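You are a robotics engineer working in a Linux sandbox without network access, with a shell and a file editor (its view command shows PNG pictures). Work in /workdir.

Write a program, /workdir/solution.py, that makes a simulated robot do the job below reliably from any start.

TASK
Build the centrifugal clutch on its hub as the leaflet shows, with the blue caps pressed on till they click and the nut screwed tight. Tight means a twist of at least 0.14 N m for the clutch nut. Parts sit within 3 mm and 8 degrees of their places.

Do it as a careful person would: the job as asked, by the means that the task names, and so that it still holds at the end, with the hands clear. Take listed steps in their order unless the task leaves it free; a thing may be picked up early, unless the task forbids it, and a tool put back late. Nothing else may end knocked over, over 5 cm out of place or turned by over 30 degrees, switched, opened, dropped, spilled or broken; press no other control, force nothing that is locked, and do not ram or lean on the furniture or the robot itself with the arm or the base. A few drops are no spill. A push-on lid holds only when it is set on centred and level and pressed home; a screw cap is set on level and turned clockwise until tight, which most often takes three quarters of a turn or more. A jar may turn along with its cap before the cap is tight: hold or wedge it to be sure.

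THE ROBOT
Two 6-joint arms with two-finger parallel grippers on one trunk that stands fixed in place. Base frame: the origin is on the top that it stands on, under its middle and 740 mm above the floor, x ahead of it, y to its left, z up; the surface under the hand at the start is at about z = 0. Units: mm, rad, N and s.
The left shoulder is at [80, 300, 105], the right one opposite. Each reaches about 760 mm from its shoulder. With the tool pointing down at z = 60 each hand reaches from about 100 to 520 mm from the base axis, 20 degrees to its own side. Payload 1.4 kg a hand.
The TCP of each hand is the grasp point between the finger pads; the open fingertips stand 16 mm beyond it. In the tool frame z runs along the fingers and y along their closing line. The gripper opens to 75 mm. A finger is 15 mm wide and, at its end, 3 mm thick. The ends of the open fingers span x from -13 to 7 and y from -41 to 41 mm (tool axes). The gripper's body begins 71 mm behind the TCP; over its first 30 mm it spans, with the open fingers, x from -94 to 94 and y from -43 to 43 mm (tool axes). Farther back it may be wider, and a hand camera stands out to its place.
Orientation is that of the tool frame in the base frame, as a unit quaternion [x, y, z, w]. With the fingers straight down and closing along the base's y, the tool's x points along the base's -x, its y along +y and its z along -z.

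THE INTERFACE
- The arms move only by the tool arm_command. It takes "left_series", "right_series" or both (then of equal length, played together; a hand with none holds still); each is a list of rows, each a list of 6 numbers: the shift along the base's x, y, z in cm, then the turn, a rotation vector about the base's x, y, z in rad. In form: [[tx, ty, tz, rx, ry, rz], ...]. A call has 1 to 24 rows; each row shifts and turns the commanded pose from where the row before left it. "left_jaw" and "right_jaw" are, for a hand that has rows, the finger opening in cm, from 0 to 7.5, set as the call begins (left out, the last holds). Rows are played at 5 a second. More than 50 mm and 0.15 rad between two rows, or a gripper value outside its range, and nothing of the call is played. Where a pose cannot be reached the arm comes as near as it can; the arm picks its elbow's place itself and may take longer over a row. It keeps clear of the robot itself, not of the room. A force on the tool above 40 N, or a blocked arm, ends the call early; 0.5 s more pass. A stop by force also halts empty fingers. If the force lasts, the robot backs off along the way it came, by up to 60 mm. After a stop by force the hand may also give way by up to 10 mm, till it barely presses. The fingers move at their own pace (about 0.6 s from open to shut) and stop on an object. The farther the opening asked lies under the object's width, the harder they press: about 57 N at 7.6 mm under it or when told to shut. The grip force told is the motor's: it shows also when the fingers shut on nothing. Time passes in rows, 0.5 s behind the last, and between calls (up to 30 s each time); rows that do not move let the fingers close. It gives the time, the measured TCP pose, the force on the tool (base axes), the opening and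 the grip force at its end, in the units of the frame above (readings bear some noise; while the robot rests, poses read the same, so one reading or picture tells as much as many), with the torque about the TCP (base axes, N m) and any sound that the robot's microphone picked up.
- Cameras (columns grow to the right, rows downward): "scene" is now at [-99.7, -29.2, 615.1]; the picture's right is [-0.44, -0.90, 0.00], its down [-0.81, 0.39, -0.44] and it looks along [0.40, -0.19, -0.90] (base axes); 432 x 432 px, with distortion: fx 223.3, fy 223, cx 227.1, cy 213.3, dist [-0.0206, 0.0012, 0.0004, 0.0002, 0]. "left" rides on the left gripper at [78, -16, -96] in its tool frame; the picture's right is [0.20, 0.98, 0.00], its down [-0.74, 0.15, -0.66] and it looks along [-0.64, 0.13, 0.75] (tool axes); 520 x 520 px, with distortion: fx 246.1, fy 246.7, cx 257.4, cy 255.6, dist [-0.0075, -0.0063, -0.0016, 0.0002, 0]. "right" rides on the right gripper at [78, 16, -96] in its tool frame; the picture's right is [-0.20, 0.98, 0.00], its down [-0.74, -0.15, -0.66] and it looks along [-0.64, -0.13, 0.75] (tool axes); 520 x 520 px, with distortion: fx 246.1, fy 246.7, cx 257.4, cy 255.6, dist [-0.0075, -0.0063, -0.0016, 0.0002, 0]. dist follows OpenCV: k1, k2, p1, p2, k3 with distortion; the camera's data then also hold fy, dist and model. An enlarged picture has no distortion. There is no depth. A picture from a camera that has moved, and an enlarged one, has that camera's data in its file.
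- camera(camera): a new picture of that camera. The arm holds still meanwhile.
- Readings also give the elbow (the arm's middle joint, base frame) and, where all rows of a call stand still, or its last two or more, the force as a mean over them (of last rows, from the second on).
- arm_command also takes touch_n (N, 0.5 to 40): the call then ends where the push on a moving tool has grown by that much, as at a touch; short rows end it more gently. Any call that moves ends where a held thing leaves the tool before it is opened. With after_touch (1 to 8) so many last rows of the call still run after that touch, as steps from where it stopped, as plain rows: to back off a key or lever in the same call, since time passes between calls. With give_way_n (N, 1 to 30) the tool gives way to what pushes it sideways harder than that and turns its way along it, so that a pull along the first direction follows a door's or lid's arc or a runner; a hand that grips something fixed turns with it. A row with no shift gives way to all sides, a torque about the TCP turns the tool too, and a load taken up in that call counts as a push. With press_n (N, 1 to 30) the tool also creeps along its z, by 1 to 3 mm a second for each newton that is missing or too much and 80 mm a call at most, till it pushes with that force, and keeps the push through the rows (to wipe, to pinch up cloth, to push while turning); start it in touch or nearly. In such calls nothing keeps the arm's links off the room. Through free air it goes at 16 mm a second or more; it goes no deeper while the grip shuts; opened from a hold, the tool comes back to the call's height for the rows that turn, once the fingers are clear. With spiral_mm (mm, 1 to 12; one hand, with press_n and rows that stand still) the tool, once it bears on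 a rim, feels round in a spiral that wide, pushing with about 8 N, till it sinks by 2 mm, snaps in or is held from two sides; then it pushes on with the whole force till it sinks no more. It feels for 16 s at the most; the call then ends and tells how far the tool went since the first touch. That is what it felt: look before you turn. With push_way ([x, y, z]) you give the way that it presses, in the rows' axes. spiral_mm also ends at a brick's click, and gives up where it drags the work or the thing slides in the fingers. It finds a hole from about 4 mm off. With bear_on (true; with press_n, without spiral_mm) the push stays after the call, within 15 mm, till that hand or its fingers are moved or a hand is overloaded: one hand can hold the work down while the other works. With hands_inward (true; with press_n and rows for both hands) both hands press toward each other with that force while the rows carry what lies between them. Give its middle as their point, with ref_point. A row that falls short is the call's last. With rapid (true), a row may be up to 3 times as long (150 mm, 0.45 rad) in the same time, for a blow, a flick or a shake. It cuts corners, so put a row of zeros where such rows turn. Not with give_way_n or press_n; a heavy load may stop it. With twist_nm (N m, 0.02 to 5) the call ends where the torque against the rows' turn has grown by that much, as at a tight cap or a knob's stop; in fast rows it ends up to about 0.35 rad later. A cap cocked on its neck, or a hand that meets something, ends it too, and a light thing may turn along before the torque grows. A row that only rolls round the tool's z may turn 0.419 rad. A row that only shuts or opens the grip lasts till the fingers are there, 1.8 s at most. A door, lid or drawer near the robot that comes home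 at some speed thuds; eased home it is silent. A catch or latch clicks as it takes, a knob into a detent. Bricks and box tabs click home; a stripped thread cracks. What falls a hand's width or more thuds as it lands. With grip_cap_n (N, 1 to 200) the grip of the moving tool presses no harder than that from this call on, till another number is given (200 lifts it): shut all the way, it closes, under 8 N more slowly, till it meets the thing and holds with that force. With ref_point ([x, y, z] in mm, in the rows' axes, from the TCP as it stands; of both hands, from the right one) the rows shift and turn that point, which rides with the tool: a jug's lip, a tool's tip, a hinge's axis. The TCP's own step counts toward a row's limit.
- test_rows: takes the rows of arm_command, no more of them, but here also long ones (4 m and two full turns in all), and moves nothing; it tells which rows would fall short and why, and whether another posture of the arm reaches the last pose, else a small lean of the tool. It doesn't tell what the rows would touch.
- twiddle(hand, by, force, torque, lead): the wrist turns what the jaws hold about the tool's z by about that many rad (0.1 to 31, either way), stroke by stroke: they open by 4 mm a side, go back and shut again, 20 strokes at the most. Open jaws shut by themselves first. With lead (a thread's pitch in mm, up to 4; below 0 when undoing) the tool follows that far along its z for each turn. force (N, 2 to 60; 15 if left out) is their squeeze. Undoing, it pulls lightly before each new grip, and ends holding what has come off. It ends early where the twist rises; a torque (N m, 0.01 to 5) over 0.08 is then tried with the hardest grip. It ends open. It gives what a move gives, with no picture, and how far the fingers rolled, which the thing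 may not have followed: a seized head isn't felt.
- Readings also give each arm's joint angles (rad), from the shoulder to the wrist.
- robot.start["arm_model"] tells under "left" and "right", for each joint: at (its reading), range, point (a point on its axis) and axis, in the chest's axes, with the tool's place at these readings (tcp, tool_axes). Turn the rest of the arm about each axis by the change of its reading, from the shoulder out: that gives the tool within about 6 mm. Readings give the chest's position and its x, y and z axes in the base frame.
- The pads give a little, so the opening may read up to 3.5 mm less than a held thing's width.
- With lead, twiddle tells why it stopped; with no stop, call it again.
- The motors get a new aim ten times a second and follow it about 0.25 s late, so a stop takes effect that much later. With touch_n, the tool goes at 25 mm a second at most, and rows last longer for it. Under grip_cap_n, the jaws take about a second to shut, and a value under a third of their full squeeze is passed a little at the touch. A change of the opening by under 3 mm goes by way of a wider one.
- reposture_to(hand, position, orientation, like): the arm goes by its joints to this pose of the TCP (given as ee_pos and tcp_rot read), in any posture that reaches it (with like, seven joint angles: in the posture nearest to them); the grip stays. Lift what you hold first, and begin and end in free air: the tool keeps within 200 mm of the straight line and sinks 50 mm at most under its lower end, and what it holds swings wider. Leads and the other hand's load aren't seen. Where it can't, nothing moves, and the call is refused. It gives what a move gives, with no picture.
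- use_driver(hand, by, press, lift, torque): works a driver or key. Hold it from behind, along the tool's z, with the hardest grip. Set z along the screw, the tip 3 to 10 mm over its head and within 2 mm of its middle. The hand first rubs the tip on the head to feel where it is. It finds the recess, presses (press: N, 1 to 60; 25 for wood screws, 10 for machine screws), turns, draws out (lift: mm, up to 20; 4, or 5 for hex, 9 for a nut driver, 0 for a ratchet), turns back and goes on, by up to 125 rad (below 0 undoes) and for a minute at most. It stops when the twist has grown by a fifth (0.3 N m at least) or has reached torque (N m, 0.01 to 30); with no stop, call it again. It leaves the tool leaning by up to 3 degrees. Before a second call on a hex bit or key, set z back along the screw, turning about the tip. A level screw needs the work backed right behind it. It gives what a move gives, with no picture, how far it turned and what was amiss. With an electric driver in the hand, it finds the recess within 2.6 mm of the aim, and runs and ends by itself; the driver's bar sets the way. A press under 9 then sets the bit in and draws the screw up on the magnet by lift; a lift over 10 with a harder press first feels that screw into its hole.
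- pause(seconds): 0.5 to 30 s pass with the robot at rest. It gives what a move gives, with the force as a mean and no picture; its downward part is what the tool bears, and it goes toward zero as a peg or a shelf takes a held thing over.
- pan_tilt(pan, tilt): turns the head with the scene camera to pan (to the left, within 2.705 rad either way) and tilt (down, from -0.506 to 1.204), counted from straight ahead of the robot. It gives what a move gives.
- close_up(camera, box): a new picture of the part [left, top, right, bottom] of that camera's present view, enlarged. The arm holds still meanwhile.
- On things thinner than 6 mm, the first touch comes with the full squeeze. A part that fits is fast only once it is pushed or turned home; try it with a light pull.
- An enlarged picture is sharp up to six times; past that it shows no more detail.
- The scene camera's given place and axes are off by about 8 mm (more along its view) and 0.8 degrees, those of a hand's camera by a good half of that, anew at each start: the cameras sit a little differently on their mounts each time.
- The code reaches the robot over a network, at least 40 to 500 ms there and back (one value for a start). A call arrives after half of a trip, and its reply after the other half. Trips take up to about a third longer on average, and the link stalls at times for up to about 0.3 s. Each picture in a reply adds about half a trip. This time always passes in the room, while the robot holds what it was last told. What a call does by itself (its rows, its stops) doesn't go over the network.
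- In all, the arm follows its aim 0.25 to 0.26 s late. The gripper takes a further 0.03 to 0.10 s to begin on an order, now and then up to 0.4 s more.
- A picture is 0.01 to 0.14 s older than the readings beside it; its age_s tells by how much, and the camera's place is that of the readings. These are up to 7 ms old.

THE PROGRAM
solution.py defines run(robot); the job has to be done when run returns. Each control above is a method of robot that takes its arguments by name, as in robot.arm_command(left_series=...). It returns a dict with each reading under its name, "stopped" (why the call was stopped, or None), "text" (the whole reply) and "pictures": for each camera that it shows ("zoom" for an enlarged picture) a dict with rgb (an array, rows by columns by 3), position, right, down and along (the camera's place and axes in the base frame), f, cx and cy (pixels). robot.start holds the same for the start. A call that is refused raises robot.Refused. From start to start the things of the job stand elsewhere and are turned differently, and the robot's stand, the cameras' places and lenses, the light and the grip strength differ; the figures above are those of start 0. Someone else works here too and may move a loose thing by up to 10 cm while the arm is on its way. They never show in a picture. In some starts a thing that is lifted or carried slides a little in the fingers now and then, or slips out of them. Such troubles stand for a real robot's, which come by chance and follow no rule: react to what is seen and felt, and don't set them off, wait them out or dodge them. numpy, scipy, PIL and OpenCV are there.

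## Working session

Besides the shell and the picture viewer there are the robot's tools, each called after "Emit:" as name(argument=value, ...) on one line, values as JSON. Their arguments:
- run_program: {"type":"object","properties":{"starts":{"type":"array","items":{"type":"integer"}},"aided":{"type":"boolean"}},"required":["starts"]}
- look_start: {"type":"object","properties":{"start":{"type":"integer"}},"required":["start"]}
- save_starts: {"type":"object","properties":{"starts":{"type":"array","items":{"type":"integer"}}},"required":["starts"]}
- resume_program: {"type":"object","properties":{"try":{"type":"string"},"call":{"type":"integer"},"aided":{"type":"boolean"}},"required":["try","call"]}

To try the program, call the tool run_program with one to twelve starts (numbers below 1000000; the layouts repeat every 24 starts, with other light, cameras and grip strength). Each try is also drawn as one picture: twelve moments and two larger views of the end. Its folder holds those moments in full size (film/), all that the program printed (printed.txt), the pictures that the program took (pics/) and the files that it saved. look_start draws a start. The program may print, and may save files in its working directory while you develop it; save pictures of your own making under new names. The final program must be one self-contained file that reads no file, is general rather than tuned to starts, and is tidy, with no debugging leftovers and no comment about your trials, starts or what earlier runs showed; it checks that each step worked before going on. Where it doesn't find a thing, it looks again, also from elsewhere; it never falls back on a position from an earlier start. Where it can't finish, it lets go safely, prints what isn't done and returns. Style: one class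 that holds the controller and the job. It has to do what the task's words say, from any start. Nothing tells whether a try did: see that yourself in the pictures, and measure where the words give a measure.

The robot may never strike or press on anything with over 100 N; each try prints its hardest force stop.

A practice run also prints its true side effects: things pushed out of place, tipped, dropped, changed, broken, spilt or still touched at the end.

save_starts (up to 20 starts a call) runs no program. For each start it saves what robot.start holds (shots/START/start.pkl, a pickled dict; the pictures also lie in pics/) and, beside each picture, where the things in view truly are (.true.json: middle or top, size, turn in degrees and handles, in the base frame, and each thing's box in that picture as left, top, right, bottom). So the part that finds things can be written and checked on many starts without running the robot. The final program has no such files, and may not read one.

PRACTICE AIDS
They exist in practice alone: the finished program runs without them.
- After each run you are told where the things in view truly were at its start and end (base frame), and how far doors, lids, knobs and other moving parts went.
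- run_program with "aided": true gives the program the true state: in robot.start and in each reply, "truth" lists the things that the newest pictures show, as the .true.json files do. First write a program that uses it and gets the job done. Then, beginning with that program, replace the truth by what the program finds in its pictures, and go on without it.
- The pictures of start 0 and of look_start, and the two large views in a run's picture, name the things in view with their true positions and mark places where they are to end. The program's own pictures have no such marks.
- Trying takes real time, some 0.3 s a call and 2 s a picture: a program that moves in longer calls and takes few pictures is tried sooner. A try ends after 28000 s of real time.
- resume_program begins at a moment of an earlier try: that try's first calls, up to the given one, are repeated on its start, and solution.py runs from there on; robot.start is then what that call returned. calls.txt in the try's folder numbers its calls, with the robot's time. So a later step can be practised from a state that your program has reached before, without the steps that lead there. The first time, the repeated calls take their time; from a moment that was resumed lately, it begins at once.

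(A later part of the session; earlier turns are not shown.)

```bash
cd /workdir && cat src/e_job.py | sed -n 420,840p
```

```text
        for least in [SURE] * 14 + [*np.linspace(SURE, LIKELY, 8)]:
            parts = [part for part in self.loose + self.runners_up if part.name == name]
            sure = [part for part in parts if (part.merit > least if part.by_hand else
                                               part.merit > SURE and upright(part) and len(self.mishaps) < 2)]
            doubtful = [part for part in parts if part.merit > LIKELY and self.doubts(part) < 3]
            if sure:
                return sure[:len(self.free_seats(name))]
            if doubtful:
                self.forget(doubtful[0])
                self.survey_by_hand(name, middle(doubtful[0]))
                if not any(part.name == name and part.by_hand and part.merit > SURE for part in self.loose):
                    self.mirages.append(doubtful[0])
            elif seen is None:
                seen = self.survey()
            else:
                chances[seen] *= 0.05
                point = self.area[((norm(self.area - self.area[:, None]) < 70) @ chances).argmax()]
                seen = self.survey_by_hand(name, point) | (norm(self.area - point) < 50)
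        raise RuntimeError(f"no {name} is to be seen")

    # ------------------------------------------------------------ planning

    def pose_costs(self, arm, poses, opening, rise, without=None):
        """How awkward each tool pose is: stretched out, near a joint's limit there or rise higher, near things or
        the robot itself, with the camera's view blocked, or like one in which something went wrong."""
        joints = joints_to_reach(arm, poses)
        spare = np.minimum(slack(joints), slack(joints_to_reach(arm, shift(0, 0, rise) @ poses))).min(-1)
        truly = slack(true_joints(arm, shift(0, 0, rise) @ poses)).min(-1)
        costs = np.where((spare > 0.015) & (poses[..., 2, 2] < -0.6), 2 * np.exp(-np.abs(spare) / 0.05), np.inf)
        costs += 0.05 * joints[..., 5] ** 2 + np.clip(3 - 3 * joints[..., 2], 0, 2) + np.clip(-30 * truly, 0, 3)
        fair = np.isfinite(costs)
        if fair.any():
            poses, balls, blocks = poses[fair], hand_balls(opening), self.blocks(without)
            sightline = np.c_[np.linspace(BETWEEN_TIPS, inv(arm.mount)[:3, 3], 14)[2:], np.full(12, 6)]
            costs[fair] += (crowding(clearance(poses, balls, blocks) / 2)
                            + crowding((clearance(poses, balls, self.floors) + 2) / 0.7)
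                            + crowding(np.minimum(*(body_gap(arm, shift(0, 0, up) @ poses, opening) for up in (0, 40))) / 8)
                            + np.clip(1 - clearance(poses, sightline, blocks) / 5, 0, 1.5)
                            + sum(2 * np.exp(-(norm((poses - T)[:, :2, 3]) / 25) ** 2 - (norm((poses - T)[:, :3, 0]) / 0.5) ** 2)
                                  for T in self.mishaps))
        return costs

    def plan(self, arm, part, places, rise, leans=LEANS):
        """The ways for an arm to take a part and set it on one of these places."""
        puts = np.array(places)[:, None] @ KINDS[part.name].turns
        tipped_grasps = end_grasps if tipping(part.pose) == tipping(places[0]) else righting_grasps
        for grasp in upright_grasps(part, leans) if upright(part) else tipped_grasps(part):
            taking = self.pose_costs(arm, part.pose @ grasp.taking, grasp.width + 11, 15, part)
            if np.isfinite(taking).any():
                putting = self.pose_costs(arm, puts @ grasp.putting, grasp.width + 4, rise, part).min(1)
                for index, place in enumerate(places):
                    yield Record(cost=grasp.cost + taking.min() + putting[index], arm=arm, part=part, index=index, place=place,
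                                 taking=grasp.taking[taking.argmin()], putting=grasp.putting, width=grasp.width)

    def plan_fitting(self, parts):
        """The best way to put one of these parts of a kind on a free seat."""
        name, step = parts[0].name, STEPS[parts[0].name]
        seats = [self.hub @ step.seats[seat] for seat in self.free_seats(name)]
        arms = [self.screwing_arm()] if name == "nut" else self.arms
        rise = step.entries[0] + 4 + KINDS[name].sag - seats[0][2, 3]
        return cheapest(plan for arm in arms for part in parts if upright(part)
                        for plan in self.plan(arm, part, seats, rise, [0] if name == "nut" else LEANS))

    def plan_relay(self, parts, tipped):
        """The best way to set one of these parts on the bench, standing where it is easy
        to take and fit, or lying where it is easy to stand up."""
        name = parts[0].name
        parts = [part for part in parts if tipping(part.pose) - tipped in (0, 90)]
        if not parts:
            return cheapest([])
        places, stands = self.free_places(name, tipped), self.free_places(name, 0)
        onward = [cheapest(plan for arm in self.arms for plan in self.plan(arm, there, stands, 15)).cost + 3 if tipped
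                  else self.plan_fitting([there]).cost for there in (Record(name=name, pose=place) for place in places)]
        plans = [plan for arm in self.arms for part in parts for plan in self.plan(arm, part, places, 15)]
        for plan in plans:
            plan.cost += min(onward[plan.index], 50) + 1.5 + 2 * self.relays
        return cheapest(plans)

    def free_places(self, name, tipped):
        """Poses for a part on the bare bench, with room round them, that both hands reach."""
        sort = KINDS[name]
        spots = self.area[(self.area[:, 0] > 140) & (norm(self.area - self.hub[:3, 3]) < 310)]
        room = gaps(spots, self.floors[1:] + self.blocks()) - sort.span
        merit = np.minimum(room, 50) - np.maximum(np.max([norm((spots - arm.foot)[:, :2]) for arm in self.arms], 0) - 360, 0) / 4
        first = spots[merit.argmax()]
        second = spots[np.where(norm(spots - first) > 50, merit, -999).argmax()]
        part = Record(name=name, pose=pose(rot(X * tipped * DEG)) @ shift(*-sort.middle))
        turns = turns_of(12) if tipped else turns_of(8)[:max(8 // len(sort.turns), 1)]
        return [shift(*spot - lowest(part) * Z) @ turn @ part.pose for spot in (first, second) for turn in turns]

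    def stroke(self, arm):
        """The nut's seat in turns 5 degrees apart, as far round clockwise as an arm can follow."""
        seats = self.hub @ STEPS["nut"].seats[0] @ np.r_[turns_of(72), turns_of(72)][::-1]
        nut = next((part for part in self.fitted if part.name == "nut"), None)
        costs = self.pose_costs(arm, seats @ NUT_GRASP, 32, 9, nut)
        return max(np.split(seats, np.nonzero(costs > 7)[0]), key=len)[2:-3]

    def screwing_arm(self):
        return max(self.arms, key=lambda arm: len(self.stroke(arm)) - norm(arm.foot - self.hub[:3, 3]) / 20)

    def best_turn(self, arm, place, grasp, rise):
        """Of the turns in which the held part suits a place, the easiest for the arm."""
        places = place @ KINDS[arm.part.name].turns
        return places[self.pose_costs(arm, places @ grasp, arm.width + 4, rise, arm.part).argmin()]

    # ------------------------------------------------------------ handling parts

    def check_grip(self, arm):
        if abs(self.opening(arm) + 1 - arm.width) > 4:
            raise RuntimeError(f"the {arm.part.name} is not between the fingers")

    def pick(self, plan):
        """Take a part up. Returns False if from near by it turns out to lie so that it needs a new plan."""
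        arm, part, sort = plan.arm, plan.part, KINDS[plan.part.name]
        self.take_over(arm)
        grasp, wide = plan.taking, plan.width + 11
        planned = part.pose @ grasp
        above = max(each[2] for each in part_blocks(part)) - apply(planned, BETWEEN_TIPS)[2]
        self.travel(arm, raised(arm, planned, planned[2, 3] + above + 28), jaw=wide if self.opening(arm) > wide else None)
        if not self.sight_part(arm, part, 5, any_turn=True):
            self.forget(part)
            raise RuntimeError(f"the {part.name} is not where it was seen")
        target = part.pose @ grasp
        room = min(clearance(target, hand_balls(wide), self.blocks(part)), clearance(target, hand_balls(wide), self.floors[1:]) - 1)
        if room < -3 or norm(rotvec(inv(planned) @ target)) > 12 * DEG:
            return False
        if part.name == "cap" and self.is_reversed(arm, part):
            return False
        self.glide(arm, [joints_to_reach(arm, raised(arm, target, target[2, 3] + above + 5))], jaw=wide)
        if not self.sight_part(arm, part, 1):
            raise RuntimeError(f"the {part.name} is lost from sight")
        target = part.pose @ grasp
        self.glide(arm, [joints_to_reach(arm, target)])
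        self.settle(arm, BETWEEN_TIPS, apply(target, BETWEEN_TIPS), 0.9, 3)
        note("pick", part.name, step_of(inv(target) @ self.tool(arm)))
        if norm((self.tool(arm) - target)[:3, 3]) > 4:
            raise RuntimeError(f"the fingers do not get round the {part.name}")
        arm.part, arm.grasp, arm.width = part, plan.putting if upright(part) else grasp, plan.width
        self.forget(part)
        self.play(arm, [shift(0, 0, -2 * (part.name == "washer")) @ arm.aim], jaw=0, grip_cap_n=sort.force)
        note("grip", self.opening(arm), self.reading[arm.side + "_grip_force"])
        try:
            self.check_grip(arm)
            self.slide(arm, (14 + sort.sag / 2) * Z, 7)
            self.sight_load(arm)
        except RuntimeError:
            self.glide(arm, [joints_to_reach(arm, target)])
            self.let_go(arm, wide)
            raise
        return True

    def let_go(self, arm, opening):
        """Take the load off the fingers, open them and draw them up."""
        arm.part = None
        self.relax(arm)
        if arm.shut:
            self.play(arm, [arm.aim] * 2, jaw=max(opening, self.opening(arm) + 4), grip_cap_n=200)
        self.rise(arm, 6, 14, 30)
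        self.take_up_lag(arm)

    def load_foot(self, arm):
        """The middle of the held part's foot, in the tool frame."""
        return apply(inv(arm.grasp), KINDS[arm.part.name].foot)

    def lower_to(self, arm, height, beyond, within):
        """Lower the held part to a height; where it catches, ease it round under a light push."""
        point = self.load_foot(arm)
        above = apply(self.tool(arm), point)
        self.slide(arm, (height - beyond - apply(true_tool(arm, arm.aim, arm.error), point)[2]) * Z, 5)
        for radius in (5, 7.5, None):
            note("lowered", height, apply(self.tool(arm), point)[2], self.reading[arm.side + "_ft_force"], self.opening(arm))
            self.check_grip(arm)
            foot = apply(self.tool(arm), point)
            if foot[2] < height + within:
                return norm((foot - above)[:2]) < 7
            if radius:
                circle = [shift(*polar(radius, angle), 0) @ arm.aim for angle in np.arange(12) * np.pi / 4]
                self.play(arm, circle + [arm.aim])
        return False

    def hover(self, arm, seat, height):
        """Hold the part level and right above its seat, with its foot at a height."""
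        above = shift(0, 0, height - seat[2, 3]) @ seat
        for _ in range(3):
            T = above @ arm.grasp
            self.glide(arm, [joints_to_reach(arm, raised(arm, T, z)) for z in np.linspace(self.tool(arm)[2, 3], T[2, 3], 3)])
            self.sight_load(arm)
            self.sight_hub(arm)
            askew = norm(rotvec(inv(above @ arm.grasp) @ self.tool(arm)))
            if askew < DEG:
                break
        if askew > 4 * DEG:
            raise RuntimeError(f"the {arm.side} arm cannot hold the {arm.part.name} level over its seat")
        self.settle(arm, self.load_foot(arm), apply(above, KINDS[arm.part.name].foot), 0.6)
        note("settled", step_of(inv(above) @ self.tool(arm) @ inv(arm.grasp)))

    def set_down(self, arm, place, grasp):
        """Stand the held part on the bench, with the hand as it is in that grasp."""
        part, target = arm.part, self.best_turn(arm, place, grasp, 15) @ grasp
        sag = KINDS[part.name].sag
        self.travel(arm, shift(0, 0, 18 + sag) @ target)
        self.check_grip(arm)
        self.slide(arm, (target[2, 3] - self.tool(arm)[2, 3] - 4 - sag / 2) * Z, 6)
        note("SETDOWN", angle_between((self.tool(arm) @ inv(arm.grasp))[:3, 2], Z) / DEG, lowest(Record(name=part.name, pose=self.tool(arm) @ inv(arm.grasp))), self.tool(arm)[2, :3], self.reading[arm.side + "_ft_force"])
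        self.let_go(arm, arm.width + 11)
        self.remember(part.name, place, 1 if upright(part) and not self.unsure else SURE)

    def put_on(self, plan):
        """Lower the held part onto its seat, let it go and see how it sits."""
        arm, part, step = plan.arm, plan.part, STEPS[plan.part.name]
        height, nut = plan.place[2, 3], part.name == "nut"
        lift = KINDS[part.name].sag - height
        seat = self.stroke(arm)[0] if nut else self.best_turn(arm, plan.place, arm.grasp, step.entries[0] + 4 + lift)
        high = shift(0, 0, SHAFT_TOP + 14 + lift) @ seat @ arm.grasp
        self.travel(arm, raised(arm, high, high[2, 3]))
        if KINDS[part.name].span > 30:
            self.sight_load(arm)
        self.check_grip(arm)
        self.sight_hub(arm)
        self.heard, self.unchecked_seat = "", self.free_seats(part.name)[plan.index]
        for _ in range(3):
            self.hover(arm, seat, step.entries[0] + 2.5)
            if self.start_thread(arm) if nut else all(self.lower_to(arm, entry - 4, 6, 0.5) for entry in step.entries):
                break
            self.rise(arm, 0, 10)
        else:
            raise RuntimeError(f"the {part.name} does not go on")
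        if not nut:
            self.lower_to(arm, height + step.short, 7, 3)
        self.let_go(arm, arm.width + (3 if part.name == "shoe" else 5))  # inside a shoe, a finger is near the shaft
        if not self.inspect(arm, part.name):
            raise RuntimeError(f"the {part.name} is not seen on its seat")

    def inspect(self, arm, name):
        """Look for a part on the seat last worked at. It counts as fitted if it sits right, and else as still loose."""
        seat, leeway = self.unchecked_seat, STEPS[name].short * (name == "nut")
        right = Record(name=name, pose=self.hub @ STEPS[name].seats[seat], seat=seat, clicked=self.clicked())
        part = Record(name=name, pose=shift(0, 0, leeway) @ right.pose)
        self.sight_hub(arm, right)
        if not self.sight_part(arm, part, 2.5, any_turn=name != "plate"):
            return False
        if name == "washer" and any(self.sight_part(arm, each, 0.5) for each in self.fitted if each.name == "bearing"):
            return False  # a washer would hide the bearing: that was the drum's boss
        off, self.unchecked_seat = middle(part) - middle(right), None
        note("INSPECT", name, off, angle_between(part.pose[:3, 2], Z) / DEG)
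        if norm(off[:2]) < 5 and off[2] < 4 + leeway and part.pose[2, 2] > np.cos(7 * DEG):
            right.pose = part.pose if name == "nut" else right.pose
            self.fitted.append(right)
        else:
            self.remember(name, part.pose, 1)
        return True

    # ------------------------------------------------------------ the caps and the nut

    def clicked(self):
        """Whether a cap was heard to snap on, and not to pop off again."""
        return max(self.heard.rfind("snap"), self.heard.rfind("click")) > self.heard.rfind("pop")

    def press_cap(self, cap):
        """Press a cap with the shut fingertips till it clicks, or firmly if it has clicked before."""
        targets = cap.pose @ turns_of(ROUND) @ leaning(0, (KINDS["cap"].height + 5) * Z)
        arm = min(self.arms, key=lambda arm: self.pose_costs(arm, targets, 3, 6, cap).min() + arm.resting)
        self.take_over(arm)
        target, self.heard = targets[self.pose_costs(arm, targets, 3, 6, cap).argmin()], ""
        self.travel(arm, shift(0, 0, 6) @ target, jaw=3)
        self.sight_hub(arm)
        self.glide(arm, [joints_to_reach(arm, target)])
        self.settle(arm, BETWEEN_TIPS, apply(target, BETWEEN_TIPS), 1)
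        idle = self.reading[arm.side + "_ft_force"][2]
        for _ in range(10):
            self.slide(arm, -7 * Z, 3)
            note("pressed", step_of(inv(target) @ self.tool(arm)), self.reading[arm.side + "_ft_force"])
            if self.clicked() or abs(self.reading[arm.side + "_ft_force"][2] - idle) > (12 if cap.clicked else 20):
                break
        self.rise(arm, 0, 10, 20)
        cap.clicked |= self.clicked()
        if not cap.clicked:
            raise RuntimeError("a cap has not clicked")
        return True

    def turn_nut(self, arm, seats, height, **options):
        """Lead the fingers through these turns of the nut, with its foot at a height."""
        joints = joints_to_reach(arm, shift(0, 0, height - seats[0][2, 3]) @ seats @ arm.grasp)
        return self.play(arm, [tool_at(arm.foot, each) for each in np.clip(joints, *JOINT_RANGE)], **options)

    def start_thread(self, arm):
        """Set the nut on the shaft, give it a first turn, and try with a light pull whether it has caught."""
        stroke = self.stroke(arm)
        stroke = stroke[norm((stroke @ arm.grasp - self.tool(arm))[:, :3, 0]).argmin():]
        top = stroke[0][2, 3] + STEPS["nut"].short
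        self.lower_to(arm, top, 4, 1.5)
        if self.turn_nut(arm, stroke, top - 4, twist_nm=0.3):
            self.slide(arm, 12 * Z, 6)
            note("pulled", apply(self.tool(arm), self.load_foot(arm))[2], self.reading[arm.side + "_ft_force"])
            if apply(self.tool(arm), self.load_foot(arm))[2] < top + 3.5:
                return True
        done = norm((stroke @ arm.grasp - self.tool(arm))[:, :3, 0]).argmin()
        self.turn_nut(arm, stroke[done::-1], top + 6)
        return False

    def tighten(self, nut):
        """Run the nut down stroke by stroke till it stands firm against the wrist."""
        arm = self.screwing_arm()
        self.take_over(arm)
        stroke, arm.grasp = self.stroke(arm), NUT_GRASP
        self.travel(arm, raised(arm, stroke[0] @ arm.grasp, SHAFT_TOP + 42))
        self.play(arm, [arm.aim], jaw=32, grip_cap_n=200)
        self.sight_hub(arm)
        self.glide(arm, [joints_to_reach(arm, raised(arm, stroke[0] @ arm.grasp, nut.pose[2, 3] + up)) for up in (36, 28, 21)])
        at, limit, idle = 0, 0.25, 0.05
        for _ in range(30):
            self.sight_part(arm, nut, 1, any_turn=True)
            height = np.clip(nut.pose[2, 3], stroke[0][2, 3], stroke[0][2, 3] + 8) - PITCH / 2
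            start = np.abs(wrap(heading(stroke[:12, :2, 0].T) - heading(nut.pose[:, 0]), np.pi / 3)).argmin()
            back = np.linspace(at, start, abs(at - start) // 4 + 2).round().astype(int)
            self.turn_nut(arm, stroke[[*back[1:], start]], height, rapid=True)
            self.take_up_lag(arm)
            self.turn_nut(arm, stroke[[start]], height, jaw=0)
            if abs(self.opening(arm) - KINDS["nut"].width) > 4:
                raise RuntimeError("the nut is not between the fingers")
            tight = False
            if self.turn_nut(arm, stroke[start + 1:], height, twist_nm=limit):
                idle = self.reading[arm.side + "_torque"][2]
            else:
                self.play(arm, [self.hub @ spin(-turn * DEG) @ inv(self.hub) @ arm.aim for turn in (3.5, 7, 7, 7)])
                tight, limit = self.reading[arm.side + "_torque"][2] - idle > TIGHT, min(limit + 0.03, 0.4)
            note("stroke", start, nut.pose[2, 3], self.opening(arm), idle, self.reading[arm.side + "_torque"][2], self.reading[arm.side + "_ft_force"])
            nut.pose = pose(self.tool(arm) @ inv(arm.grasp), apply(self.hub, height * Z))
            if tight:
                self.let_go(arm, 32)
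                return True
            self.play(arm, [arm.aim], jaw=32)
            at = norm((stroke - nut.pose)[:, :3, 0]).argmin()
        raise RuntimeError("the nut does not get tight")

    # ------------------------------------------------------------ the whole job

    def clear_hands(self):
        """Set down what a hand still holds, and open fingers that are shut on something."""
        for arm in self.arms:
            if arm.part and self.opening(arm) > 3:
                places = self.free_places(arm.part.name, tipping(arm.part.pose))
                self.set_down(arm, min(places, key=lambda place: self.pose_costs(
                    arm, place @ KINDS[arm.part.name].turns @ arm.grasp, self.opening(arm), 15).min()), arm.grasp)
            elif not arm.resting:
                self.let_go(arm, 20)

    def insist(self, action, *arguments, tries):
        """Repeat an action till it has worked. After a mishap, clear the hands and trust nothing seen before."""
        for _ in range(tries):
            try:
                if self.unsure:
                    self.clear_hands()
                if action(*arguments):
                    self.mishaps, self.relays, self.unsure = [], 0, False
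                    return True
            except (RuntimeError, self.robot.Refused) as trouble:
                print(f"Trying again: {trouble}.")
                note("TROUBLE", trouble)
                self.mishaps += [self.tool(arm) for arm in self.arms if not arm.resting]
                self.unsure = True
        return False

    def fit_one(self, name, left):
        """Do the next thing that it takes to fit a part of this kind. Returns whether only so many seats are left."""
        if self.unchecked_seat is not None:
            point = apply(self.hub @ STEPS[name].seats[self.unchecked_seat], KINDS[name].middle)
            arm = self.nearest_arm(point)
            self.look_at(arm, point)
            self.inspect(arm, name)
            self.unchecked_seat = None
        if len(self.free_seats(name)) > left:
            parts, self.unsure = self.seek(name), False
            direct = self.plan_fitting(parts)
            plan = direct if direct.cost < 4 else cheapest([direct, self.plan_relay(parts, 0), self.plan_relay(parts, 90)])
            note("PLAN", name, direct.cost, plan.cost)
            if plan.cost == np.inf:
                self.forget(parts[0])
                self.mirages.append(parts[0])
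                raise RuntimeError(f"no hand can take a {name}")
            if self.pick(plan):
                if plan is direct:
                    self.put_on(plan)
                else:
                    self.relays += upright(plan.part)
                    self.set_down(plan.arm, plan.place, plan.arm.grasp if upright(plan.part) else plan.putting)
        return len(self.free_seats(name)) <= left

    def build(self):
        """Follow the leaflet. Returns what is not done."""
        if self.hub is None:
            for arm in self.arms:
                self.find_fingers(arm)
            if not self.insist(self.find_hub, tries=3):
                return ["the hub was not found, so nothing is built"]
        undone = []
        for name, step in STEPS.items():
            for left in reversed(range(len(step.seats))):
                if len(self.free_seats(name)) <= left:
                    continue
                checkpoint(self)
                if not self.insist(self.fit_one, name, left, tries=12):
                    return undone + [f"{each}: {len(self.free_seats(each))} not fitted" for each in STEPS if self.free_seats(each)]
                if name == "cap" and not (self.insist(self.press_cap, self.fitted[-1], tries=3) or self.fitted[-1].clicked):
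                    undone.append("a cap was pressed but not heard to click")
        checkpoint(self)
        if not self.insist(self.tighten, self.fitted[-1], tries=4):
            undone.append("the nut is not tight")
        return undone

    def withdraw(self):
        self.rest()
        return True


def run(robot):
    builder = ClutchBuilder(robot)
    undone = builder.build()
    builder.insist(builder.withdraw, tries=4)
    print("Not done: " + "; ".join(undone) + "." if undone else "The clutch is built.")
```

```bash
cd /workdir && cat src/c_arm.py; cat src/b_models.py
```

```text
# ---------------------------------------------------------------- the arms
# Joint angles count about the axes below for both arms, from an arm stretched straight up.

ARM_FEET = {"left": np.array([60.0, 300, 105]), "right": np.array([60.0, -300, 105])}
JOINT_AXES = np.array([Z, Y, Y, Y, X, Z])
LINKS = np.array([[20, 0, 0], [0, 0, 264], [-60, 0, 245], [0, 0, 74], [0, 0, 0], [44, 0, 166.3]])
JOINT_RANGE = np.array([[-2.58, -1.535, 0.3, -1.535, -1.535, -2.059],
                        [2.58, 2.059, 3.054, 1.535, 1.535, 2.059]])
REST = np.array([0, -0.6, 1.55, 0.4, 0, 0])
BACKLASH = 0.1 * DEG

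# The mast and the arms' feet as capsules: start, run and radius.
BODY = [([26, 0, 0], 600 * Z - 261 * X, 6), ([-5, 0, 0], 13 * Z, 29),
        *[([x, y - 69, 25], 138 * Y, 16) for x, y, _ in ARM_FEET.values()],
        *[([x, y, 0], 97 * Z, 37) for x, y, _ in ARM_FEET.values()]]

# What makes an arm's readings differ from the truth: offsets of the six joints, and small steps
# of its foot, of its tool, and of its tool in the present posture alone. Usual values and spreads.
UNITS = np.r_[[DEG] * 6, [1, 1, 1, DEG, DEG, DEG] * 3]
USUAL_ERROR = UNITS * np.r_[0, 0.65, 0.2, 0, 0, 0, 0, 0, 0, 0, -1, 0, 1.3, 0, -0.8, 0, 0.15, -0.3, np.zeros(6)]
ERROR_SPREAD = UNITS * np.r_[1.2, 0.4, 0.5, 2.3, 1.5, 2.3, 10, 7, 2, 0.3, 0.3, 0.1,
                             0.5, 0.5, 0.5, 0.3, 0.3, 0.2, 0.9, 0.9, 0.9, 0.3, 0.3, 0.25]


def tool_at(foot, joints):
    R, place = np.eye(3), foot
    for axis, link, angle in zip(JOINT_AXES, LINKS, joints):
        R = R @ rot(axis * angle)
        place = place + R @ link
    return pose(R, place)


def joints_for(foot, T):
    """The joint angles for a tool pose, or for many; out of range where it is out of reach."""
    R = T[..., :3, :3]
    wrist = T[..., :3, 3] - R @ LINKS[5] - foot
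    turn = np.arctan2(wrist[..., 1], wrist[..., 0])
    cos, sin = np.cos(turn)[..., None], np.sin(turn)[..., None]
    outward, sideways = cos * R[..., 0, :] + sin * R[..., 1, :], cos * R[..., 1, :] - sin * R[..., 0, :]
    pitch = np.arctan2(outward[..., 2], R[..., 2, 2])
    pitch = wrap(pitch - 2) + 2
    out = norm(wrist[..., :2]) - LINKS[0, 0] - LINKS[3, 2] * np.sin(pitch)
    up = wrist[..., 2] - LINKS[3, 2] * np.cos(pitch)
    upper, fore = norm(LINKS[1:3])
    bend = np.arccos(np.clip((out ** 2 + up ** 2 - upper ** 2 - fore ** 2) / (2 * upper * fore), -1, 1))
    shoulder = np.arctan2(out, up) - np.arctan2(fore * np.sin(bend), upper + fore * np.cos(bend))
    elbow = bend - np.arctan2(LINKS[2, 0], LINKS[2, 2])
    return np.stack([turn, shoulder, elbow, pitch - shoulder - elbow,
                     -np.arcsin(np.clip(sideways[..., 2], -1, 1)),
                     np.arctan2(sideways[..., 0], sideways[..., 1])], -1)


def slack(joints):
    """How far each joint is from its nearer limit."""
    return np.minimum(joints - JOINT_RANGE[0], JOINT_RANGE[1] - joints)


def body_gap(arm, poses, opening):
    """About how much nearer to its body the robot would let the hand come."""
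    balls = np.array([[91, -19 * np.sign(arm.foot[1]), -91, 36], [-45, 0, -176, 70]] +
                     [[x, side * y, z, radius] for side in (-1, 1) for x, y, z, radius in
                      ([-73, 25, -57, 52], [-8, 25, -57, 52], [-16, opening / 2, -20, 56], [0, opening / 2, 8, 44])])
    points, least = riding(poses, balls), np.inf
    for start, run, radius in BODY:
        along = np.clip((points - start) @ run / (run @ run), 0, 1)[..., None]
        least = np.minimum(least, norm(points - start - along * run) - radius - balls[:, 3])
    return least.min(-1)


def true_tool(arm, read, error):
    """Where the tool is when it is read at this pose."""
    joints = joints_for(arm.foot, read) + error[:6] + [arm.play, 0, 0, 0, 0, 0]
    return shift(*arm.foot) @ nudge(error[6:12]) @ tool_at(np.zeros(3), joints) @ nudge(error[12:18] + error[18:])


def joints_to_reach(arm, T):
    """The joint readings at which the tool truly is at this pose, or at these poses."""
    foot, tool = shift(*arm.foot) @ nudge(arm.error[6:12]), nudge(arm.error[12:18] + arm.error[18:])
    return joints_for(np.zeros(3), inv(foot) @ T @ inv(tool)) - arm.error[:6]


def true_joints(arm, T):
    """Where the joints themselves then stand: a wrist that is read askew also hides a longer or shorter reach."""
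    return joints_for(-180 * arm.error[3] * X, inv(shift(*arm.foot) @ nudge(arm.error[6:12])) @ T)


def raised(arm, T, height, spare=0.01):
    """The pose lifted to a height, and leaning outward till elbow and wrist have so much to spare."""
    place = np.r_[T[:2, 3], height]
    across = np.cross(unit((place - arm.foot) * [1, 1, 0]), Z)
    poses = np.array([pose(rot(across * lean * DEG) @ T[:3, :3], place) for lean in range(0, 60, 2)])
    least = np.minimum(slack(joints_to_reach(arm, poses)), slack(true_joints(arm, poses)) + 0.02)
    return poses[np.minimum(least[:, 2:4].min(1), spare).argmax()]


def sweep(foot, start, end):
    """Tool poses, a row apart, on the even way between two sets of joint angles."""
    fine = [tool_at(foot, joints) for joints in np.linspace(start, end, 9)]
    steps = np.array([step_of(inv(a) @ b) for a, b in zip(fine, fine[1:])])
    rows = int(8 * max(norm(steps[:, :3]).max() / 42, norm(steps[:, 3:]).max() / 0.135)) + 1
    return [tool_at(foot, joints) for joints in np.linspace(start, end, rows + 1)[1:]]


# ---------------------------------------------------------------- the clutch
# Every part has its origin in the middle of its foot and its axis along z.

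PIN_CIRCLE = 37.7
DISC_TOP, LONG_PIN_TOP, SHORT_PIN_TOP, SHAFT_TOP = 39.1, 65.9, 52.9, 103.9

# The jig: the hub's red base, the peg board beside it with its two rails, and what sticks out of them.
BASE_YAW = -44 * DEG
BASE, BOARD, RAILS = (0, 0, 72, 72, 8), (-12.6, 236.5, 87.6, 105.5, 8.6), (-12, 161, 18, 9, 16)
STUDS = [*[(x, y, 5.5, 12) for x in (-61.4, 61.4) for y in (-61.4, 61.4)],
         *[(x, y, 3.6, 10.5) for x in (-92.7, 68.7) for y in (137.8, 335)],
         *[(x, y, radius, 16) for x, radius in ((-11.5, 2.3), (-70.3, 3.3)) for y in (211.3, 261.7, 312)]]


def sleeve(radius, height, chamfer, face, foot, bore, closed=False):
    """A short tube, chamfered to this radius at its top face, and by so much at its foot."""
    rims = [rim(radius, foot), rim(radius, height - chamfer), rim(face, height), rim(bore, 0)]
    rims += [rim(face, 0)] * (foot > 0.5) + [rim(bore, height)] * (not closed)
    return join(tube(radius, 0, height - chamfer), tube(radius, height - chamfer, height, top_radius=face), *rims)


def spindle_shape():
    pieces = [tube(49.85, 33.7, DISC_TOP), rim(49.85, DISC_TOP), rim(49.85, 33.7), rim(14.2, 41.3),
              tube(7.5, 41.3, 87), tube(5, 89, 102.4), rim(4.35, SHAFT_TOP)]
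    for k in range(6):
        at = polar(PIN_CIRCLE, 60 * k * DEG)
        radius, tip, top = (2.5, 1.77, SHORT_PIN_TOP) if k % 2 else (3.5, 2.47, LONG_PIN_TOP)
        pieces += [tube(radius, DISC_TOP, top - 1.5, at), rim(tip, top, at)]
    return join(*pieces)


def slab(x, y, length, width, top):
    """A rectangle on the bench, given in the axes of the hub's base by its middle and half sides."""
    corners = [[x + i * length, y + j * width, 0] for i, j in ((1, 1), (-1, 1), (-1, -1), (1, -1))]
    return prism(apply(spin(BASE_YAW), corners)[:, :2], 0.7, top, 3)


def shoe_shape():
    """Its origin is the hub's axis, and its pivot hole lies on the x axis."""
    body, lining = np.linspace(-13.7, 89.8, 15) * DEG, np.linspace(12.2, 89.3, 13) * DEG
    return join(prism(np.r_[polar(49.16, body), polar(24.3, body[::-1])], 0, 15.4),
                prism(np.r_[polar(51.64, lining), polar(48, lining[::-1])], 0, 14.9),
                rim(6.6, 15.4, polar(PIN_CIRCLE, 0)), rim(6.6, 15.4, polar(PIN_CIRCLE, 60 * DEG)))


def plate_shape():
    holes = [rim(4.16, 1.7, polar(PIN_CIRCLE, 120 * k * DEG)) for k in range(3)]
    return join(tube(47.08, 0, 1.7, bore=22.1), rim(47.08, 1.7), tube(24.3, 1.7, 10.3, bore=22.1),
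                rim(24.3, 10.3), rim(22.1, 10.3), rim(22.1, 0.4), *holes)


def drum_shape():
    teeth = (np.arange(48) // 4 * 30 + np.tile([-11, -2, 2, 11], 12)) * DEG
    sprocket = prism(polar(np.tile([18, 22.7, 22.7, 18], 12), teeth), 41.5, 46, 2.5)
    sprocket.edges = sprocket.edges[sprocket.edges[:, 2] > 45.9]
    return join(tube(55.5, 0, 32), rim(55.5, 0), rim(54.9, 32.8), sprocket,
                tube(14.6, 33, 47.5), rim(14.6, 47.5), rim(11.9, 47.5))


def turns_of(count):
    return np.array([spin(2 * np.pi * k / count) for k in range(count)])


def kind(form, radius, height, turns, grain, width, tip, grips, force, foot=(0, 0), sag=0):
    """A kind of part. It looks the same in so many turns about its axis and is searched for with
    that grain. The fingers close on that width with that force, their tips so high above its
    foot; each grip gives the place between them and the direction of the hand's camera. The arm
    may sag by so much under its weight."""
    centre = np.r_[foot, height / 2]
    return Record(form=form, radius=radius, height=height, turns=turns_of(turns), grain=grain, width=width,
                  force=force, sag=sag, foot=np.r_[foot, 0], middle=centre, span=norm(form.edges[:, :3] - centre).max(),
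                  grips=[shift(0, 0, tip) @ grip for grip in grips])


ROUND, CENTRED = 36, [np.eye(4)]
BUSH = sleeve(6.0, 16.15, 1.0, 5.19, 0.7, 4.33)
DAMPER = sleeve(6.02, 13.55, 0.85, 4.93, 1.1, 2.83)
CAP = sleeve(6.64, 10.03, 1.1, 5.66, 0, 4.45, closed=True)
WASHER = sleeve(13.97, 2.94, 0.55, 13.56, 0.2, 6.0)
BEARING = join(tube(11.43, 0, 48.1), *[rim(r, z) for r in (11.52, 8.3) for z in (0, 48.1)])
NUT = join(prism(polar(11.07, 60 * np.arange(6) * DEG), 0, 15, 1), rim(5.25, 15), rim(5.25, 0))
SHOE_GRIPS = [spin(a * DEG) @ shift(36.9, 0, 0) @ spin(b * DEG) for a in (26, 38, 50) for b in (90, -90)]
KINDS = {
    "bush": kind(BUSH, 6, 16, ROUND, 0.4, 12, 5.5, CENTRED, 35),
    "damper": kind(DAMPER, 6, 13.6, ROUND, 0.4, 12, 4.5, CENTRED, 20),
    "shoe": kind(shoe_shape(), 14, 15.4, 1, 1.2, 29.5, 7, SHOE_GRIPS, 50, polar(34, 38 * DEG)),
    "plate": kind(plate_shape(), 47, 10.3, 3, 1.5, 48.6, 4, [spin(a * DEG) for a in range(0, 120, 15)], 45),
    "cap": kind(CAP, 6.6, 10, ROUND, 0.4, 13.2, 3.5, CENTRED, 35),
    "bearing": kind(BEARING, 11.4, 48, ROUND, 0.8, 22.8, 26, CENTRED, 35),
    "drum": kind(drum_shape(), 55.5, 47.5, 12, 1.5, 44.5, 36.5, [spin(15 * DEG)], 55, sag=18),
    "washer": kind(WASHER, 14, 2.9, ROUND, 0.6, 28, 0.2, CENTRED, 30),
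    "nut": kind(NUT, 11, 15, 6, 0.6, 19, 5, CENTRED, 45),
}
SPINDLE = spindle_shape()
HUB = join(SPINDLE, slab(*BASE))
JIG = join(HUB, slab(*BOARD))
LEAFLET = join(line([140, -210, 265], [0, -210, 3], 4), line([0, -210, 3], [0, 210, 3], 4),
               line([0, 210, 3], [140, 210, 265], 4))

# The leaflet's steps: each part's seats on the hub, the heights at which its foot meets a pin or
# a shoulder on the way down, and how far above its seat the fingers have to stop.
ON_PINS = turns_of(3)
STEPS = {name: Record(seats=seats, entries=entries, short=short) for name, seats, entries, short in [
    ("bush", ON_PINS @ shift(PIN_CIRCLE, 0, DISC_TOP), [LONG_PIN_TOP], 0),
    ("damper", ON_PINS @ spin(60 * DEG) @ shift(PIN_CIRCLE, 0, DISC_TOP), [SHORT_PIN_TOP], 0),
    ("shoe", ON_PINS @ shift(0, 0, DISC_TOP), [55.1], 8.5),
    ("plate", [shift(0, 0, 55.1)], [LONG_PIN_TOP], 0),
    ("cap", ON_PINS @ shift(PIN_CIRCLE, 0, 57.5), [LONG_PIN_TOP], 3),
    ("bearing", [shift(0, 0, 41.3)], [SHAFT_TOP, 89], 0),
    ("drum", [shift(0, 0, 41.3)], [89.4, 58], 0),
    ("washer", [shift(0, 0, 89.3)], [SHAFT_TOP], 4),
    ("nut", [shift(0, 0, 92.4)], [SHAFT_TOP], 9),
]}
PITCH = 1.5
TIGHT = 0.3  # N m: twice what the nut needs, as the torque is only reckoned from the motors

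# One finger in the tool frame, with y counted from its pad: the tip and the wider root.
FINGER_TIP = np.array([[4.72, 0, 15.75], [4.72, 2.84, 15.75], [-6.9, 0, 15.75], [-6.9, 2.84, 15.75],
                       [4.67, 0, -14], [4.67, 8.26, -14], [-30.3, 0, -14], [-30.3, 7, -14]])
FINGER_ROOT = np.r_[FINGER_TIP[4:], [[6.5, 0, -62], [6.5, 21, -62], [-68, 0, -62], [-68, 19, -62]]]
PALM = np.array([[x, y, z] for x in (-90, 8) for y in (-46, 46) for z in (-62, -100)])
BETWEEN_TIPS = np.array([-1.1, 0, 15.75])
DEEPER = shift(0, 0, 2.5)  # the fingertips reach past the middle of what is round between them
GAZE = np.array([-0.37, 0, 0.93])  # a direction in which the hand's camera sees past the fingers


def both_fingers(corners, opening):
    corners = corners + Y * opening / 2
    return [corners, corners * [1, -1, 1]]


def leaning(lean, place=(0, 0, 0)):
    """The tool's pose with its fingertips at a place, pointing down but for a lean about their closing line."""
    return pose(rot(Y * lean) @ rot(X * np.pi), place) @ shift(*-BETWEEN_TIPS)


def upright_grasps(part, leans):
    """The ways to take a standing part: the tool's poses in its frame as it is taken and put, the
    width between the pads, and what speaks against each. A pad bridges a shoe's hollow side, so
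    there the middle between its slanting edges has to lie on the grip."""
    sort = KINDS[part.name]
    for grip in sort.grips:
        for lean in np.array(leans) * DEG:
            grasp = grip @ leaning(lean, X * (3.4 - 9.7 * lean) * (part.name == "shoe"))
            yield Record(taking=sort.turns @ grasp, putting=grasp, width=sort.width, cost=3 * lean ** 2)


def righting_grasps(part):
    """The same for a tipped part. The hand takes it leaning one way and sets it down leaning the
    other, near enough to upright for it to fall on its foot; one on its head comes to lie."""
    sort, turns = KINDS[part.name], turns_of(ROUND)
    tall = sort.height > 30
    if part.name != "cap":
        turns = np.r_[turns, pose(rot(X * np.pi), Z * sort.height) @ turns]
    level = turns[np.abs((part.pose @ turns)[:, 2, 1]) < 0.1]
    for first, second, way in product((26, 32, 38), np.array([33, 38]) + 8 * tall, (DEG, -DEG)):
        taking, putting = (leaning((tipping(part.pose) - lean) * way, sort.middle + 14 * tall * Z) @ DEEPER
                           for lean in (first, 90 - second))
        yield Record(taking=level @ taking, putting=putting, width=sort.width, cost=(76 + 8 * tall - first - second) ** 2 / 60)


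def end_grasps(part):
    """The same for a lying part that is carried by its two ends to where it can be righted."""
    sort = KINDS[part.name]
    for way in (1, -1):
        grasp = pose(rot(X * way * np.pi / 2), sort.middle) @ leaning(0) @ DEEPER
        yield Record(taking=sort.turns @ grasp, putting=grasp, width=sort.height, cost=1)


def hand_balls(opening):
    """The hand with its camera as balls (x, y, z, radius), with more to spare away from the tips."""
    points = []
    for hull, levels in ((FINGER_TIP, (0, 0.3, 0.65)), (FINGER_ROOT, (0, 0.25, 0.5, 0.75, 1))):
        for level in levels:
            a, b, c, d = hull[:4] + level * (hull[4:] - hull[:4])
            points += [a, c, *np.linspace(b, d, 3 + int(norm(d - b) / 14))]
    points = np.vstack([*both_fingers(np.array(points), opening), PALM])
    bulges = [[85, 0, -104, 36], [40, 0, -120, 16], [-44, 0, -135, 40], [-44, 0, -175, 55]]
    return np.r_[np.c_[points, 0.03 * norm(points - BETWEEN_TIPS)], bulges]


# ---------------------------------------------------------------- room to move
# A block is an upright box with rounded corners: x, y, top, corner radius, half length, half width, yaw.

def block(at, top, radius, half=(0, 0), yaw=0):
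    return [*at[:2], top, radius, *half, yaw]


def middle(part):
    return apply(part.pose, KINDS[part.name].middle)


def tipping(T):
    """0 for a part that stands, 90 for one that lies and 180 for one on its head."""
    return 90 * round(angle_between(T[:3, 2], Z) / (90 * DEG))


def upright(part):
    return not tipping(part.pose)


def solid_blocks(form, T):
    return [block(top, top[2], solid.radius) for solid in form.solids for top in apply(T, [[*solid.at, solid.z1]])]


def part_blocks(part):
    sort = KINDS[part.name]
    if part.name == "shoe":
        cores = np.c_[polar(38, np.linspace(0, 76, 5) * DEG), np.full(5, sort.height / 2)]
    elif part.pose[2, 2] < 0.99:
        cores = np.outer([0.2, 0.5, 0.8], Z * sort.height)
    else:
        return solid_blocks(sort.form, part.pose)
    top = apply(part.pose, sort.form.edges[:, :3])[:, 2].max()
    return [block(core, top, sort.radius) for core in apply(part.pose, cores)]


def gaps(points, blocks):
    """The distance of each point from the nearest block, negative inside one."""
    least = np.full(points.shape[:-1], 999.0)
    low, high = points.reshape(-1, 3).min(0), points.reshape(-1, 3).max(0)
    for x, y, top, radius, length, width, yaw in blocks:
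        if norm(np.clip([x, y, min(top, high[2])], low, high) - [x, y, min(top, high[2])]) > radius + length + width + 40:
            continue
        dx, dy = points[..., 0] - x, points[..., 1] - y
        if length:
            u = np.abs(dx * np.cos(yaw) + dy * np.sin(yaw)) - length
            v = np.abs(dy * np.cos(yaw) - dx * np.sin(yaw)) - width
            beside = np.maximum(u, v) - radius
        else:
            beside = np.hypot(dx, dy) - radius
        least = np.minimum(least, np.maximum(beside, points[..., 2] - top))
    return least


def riding(poses, balls):
    """For each tool pose, the middles of the balls that ride on the tool."""
    return balls[:, :3] @ np.swapaxes(poses[..., :3, :3], -1, -2) + poses[..., None, :3, 3]


def clearance(poses, balls, blocks):
    return (gaps(np.float32(riding(poses, balls)), blocks) - balls[:, 3]).min(-1)


def crowding(room):
    """A cost that fades with room and has no end below -1."""
    return np.where(room > -1, 4 * np.exp(-np.maximum(room, -1)), np.inf)


def cheapest(plans):
    return min(plans, key=lambda plan: plan.cost, default=Record(cost=np.inf))


def scenery_blocks(leaflet, hub):
    """The leaning leaflet as a flight of steps, whatever stands at the back of the bench, and the robot's feet."""
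    back = block(apply(hub @ spin(BASE_YAW), 515 * X), 115, 0, (200, 900), heading(hub[:, 0]) + BASE_YAW)
    steps = [block(apply(leaflet, [150 + x, 0, 0]), 1.9 * x + 38, 0, (150, 210), heading(leaflet[:, 0]))
             for x in range(0, 140, 20)]
    feet = [each for foot in ARM_FEET.values() for each in (block(foot, 4, 0, (38, 102)), block(foot, 140, 40))]
    return steps + feet + [back, block((-5, 0), 15, 62)]


def jig_blocks(hub):
    """The floors that parts may rest on, and the things that stick out of them."""
    base = hub @ spin(BASE_YAW)
    slabs = [block(apply(base, [x, y, 0]), top, 0, half, heading(base[:, 0])) for x, y, *half, top in (BASE, BOARD, RAILS)]
    studs = [block(apply(base, [x, y, 0]), top, radius) for x, y, radius, top in STUDS]
    return [block((0, 0), 0, 5000), *slabs[:2]], slabs[2:] + studs + solid_blocks(SPINDLE, hub @ shift(0, 0, 1))
```

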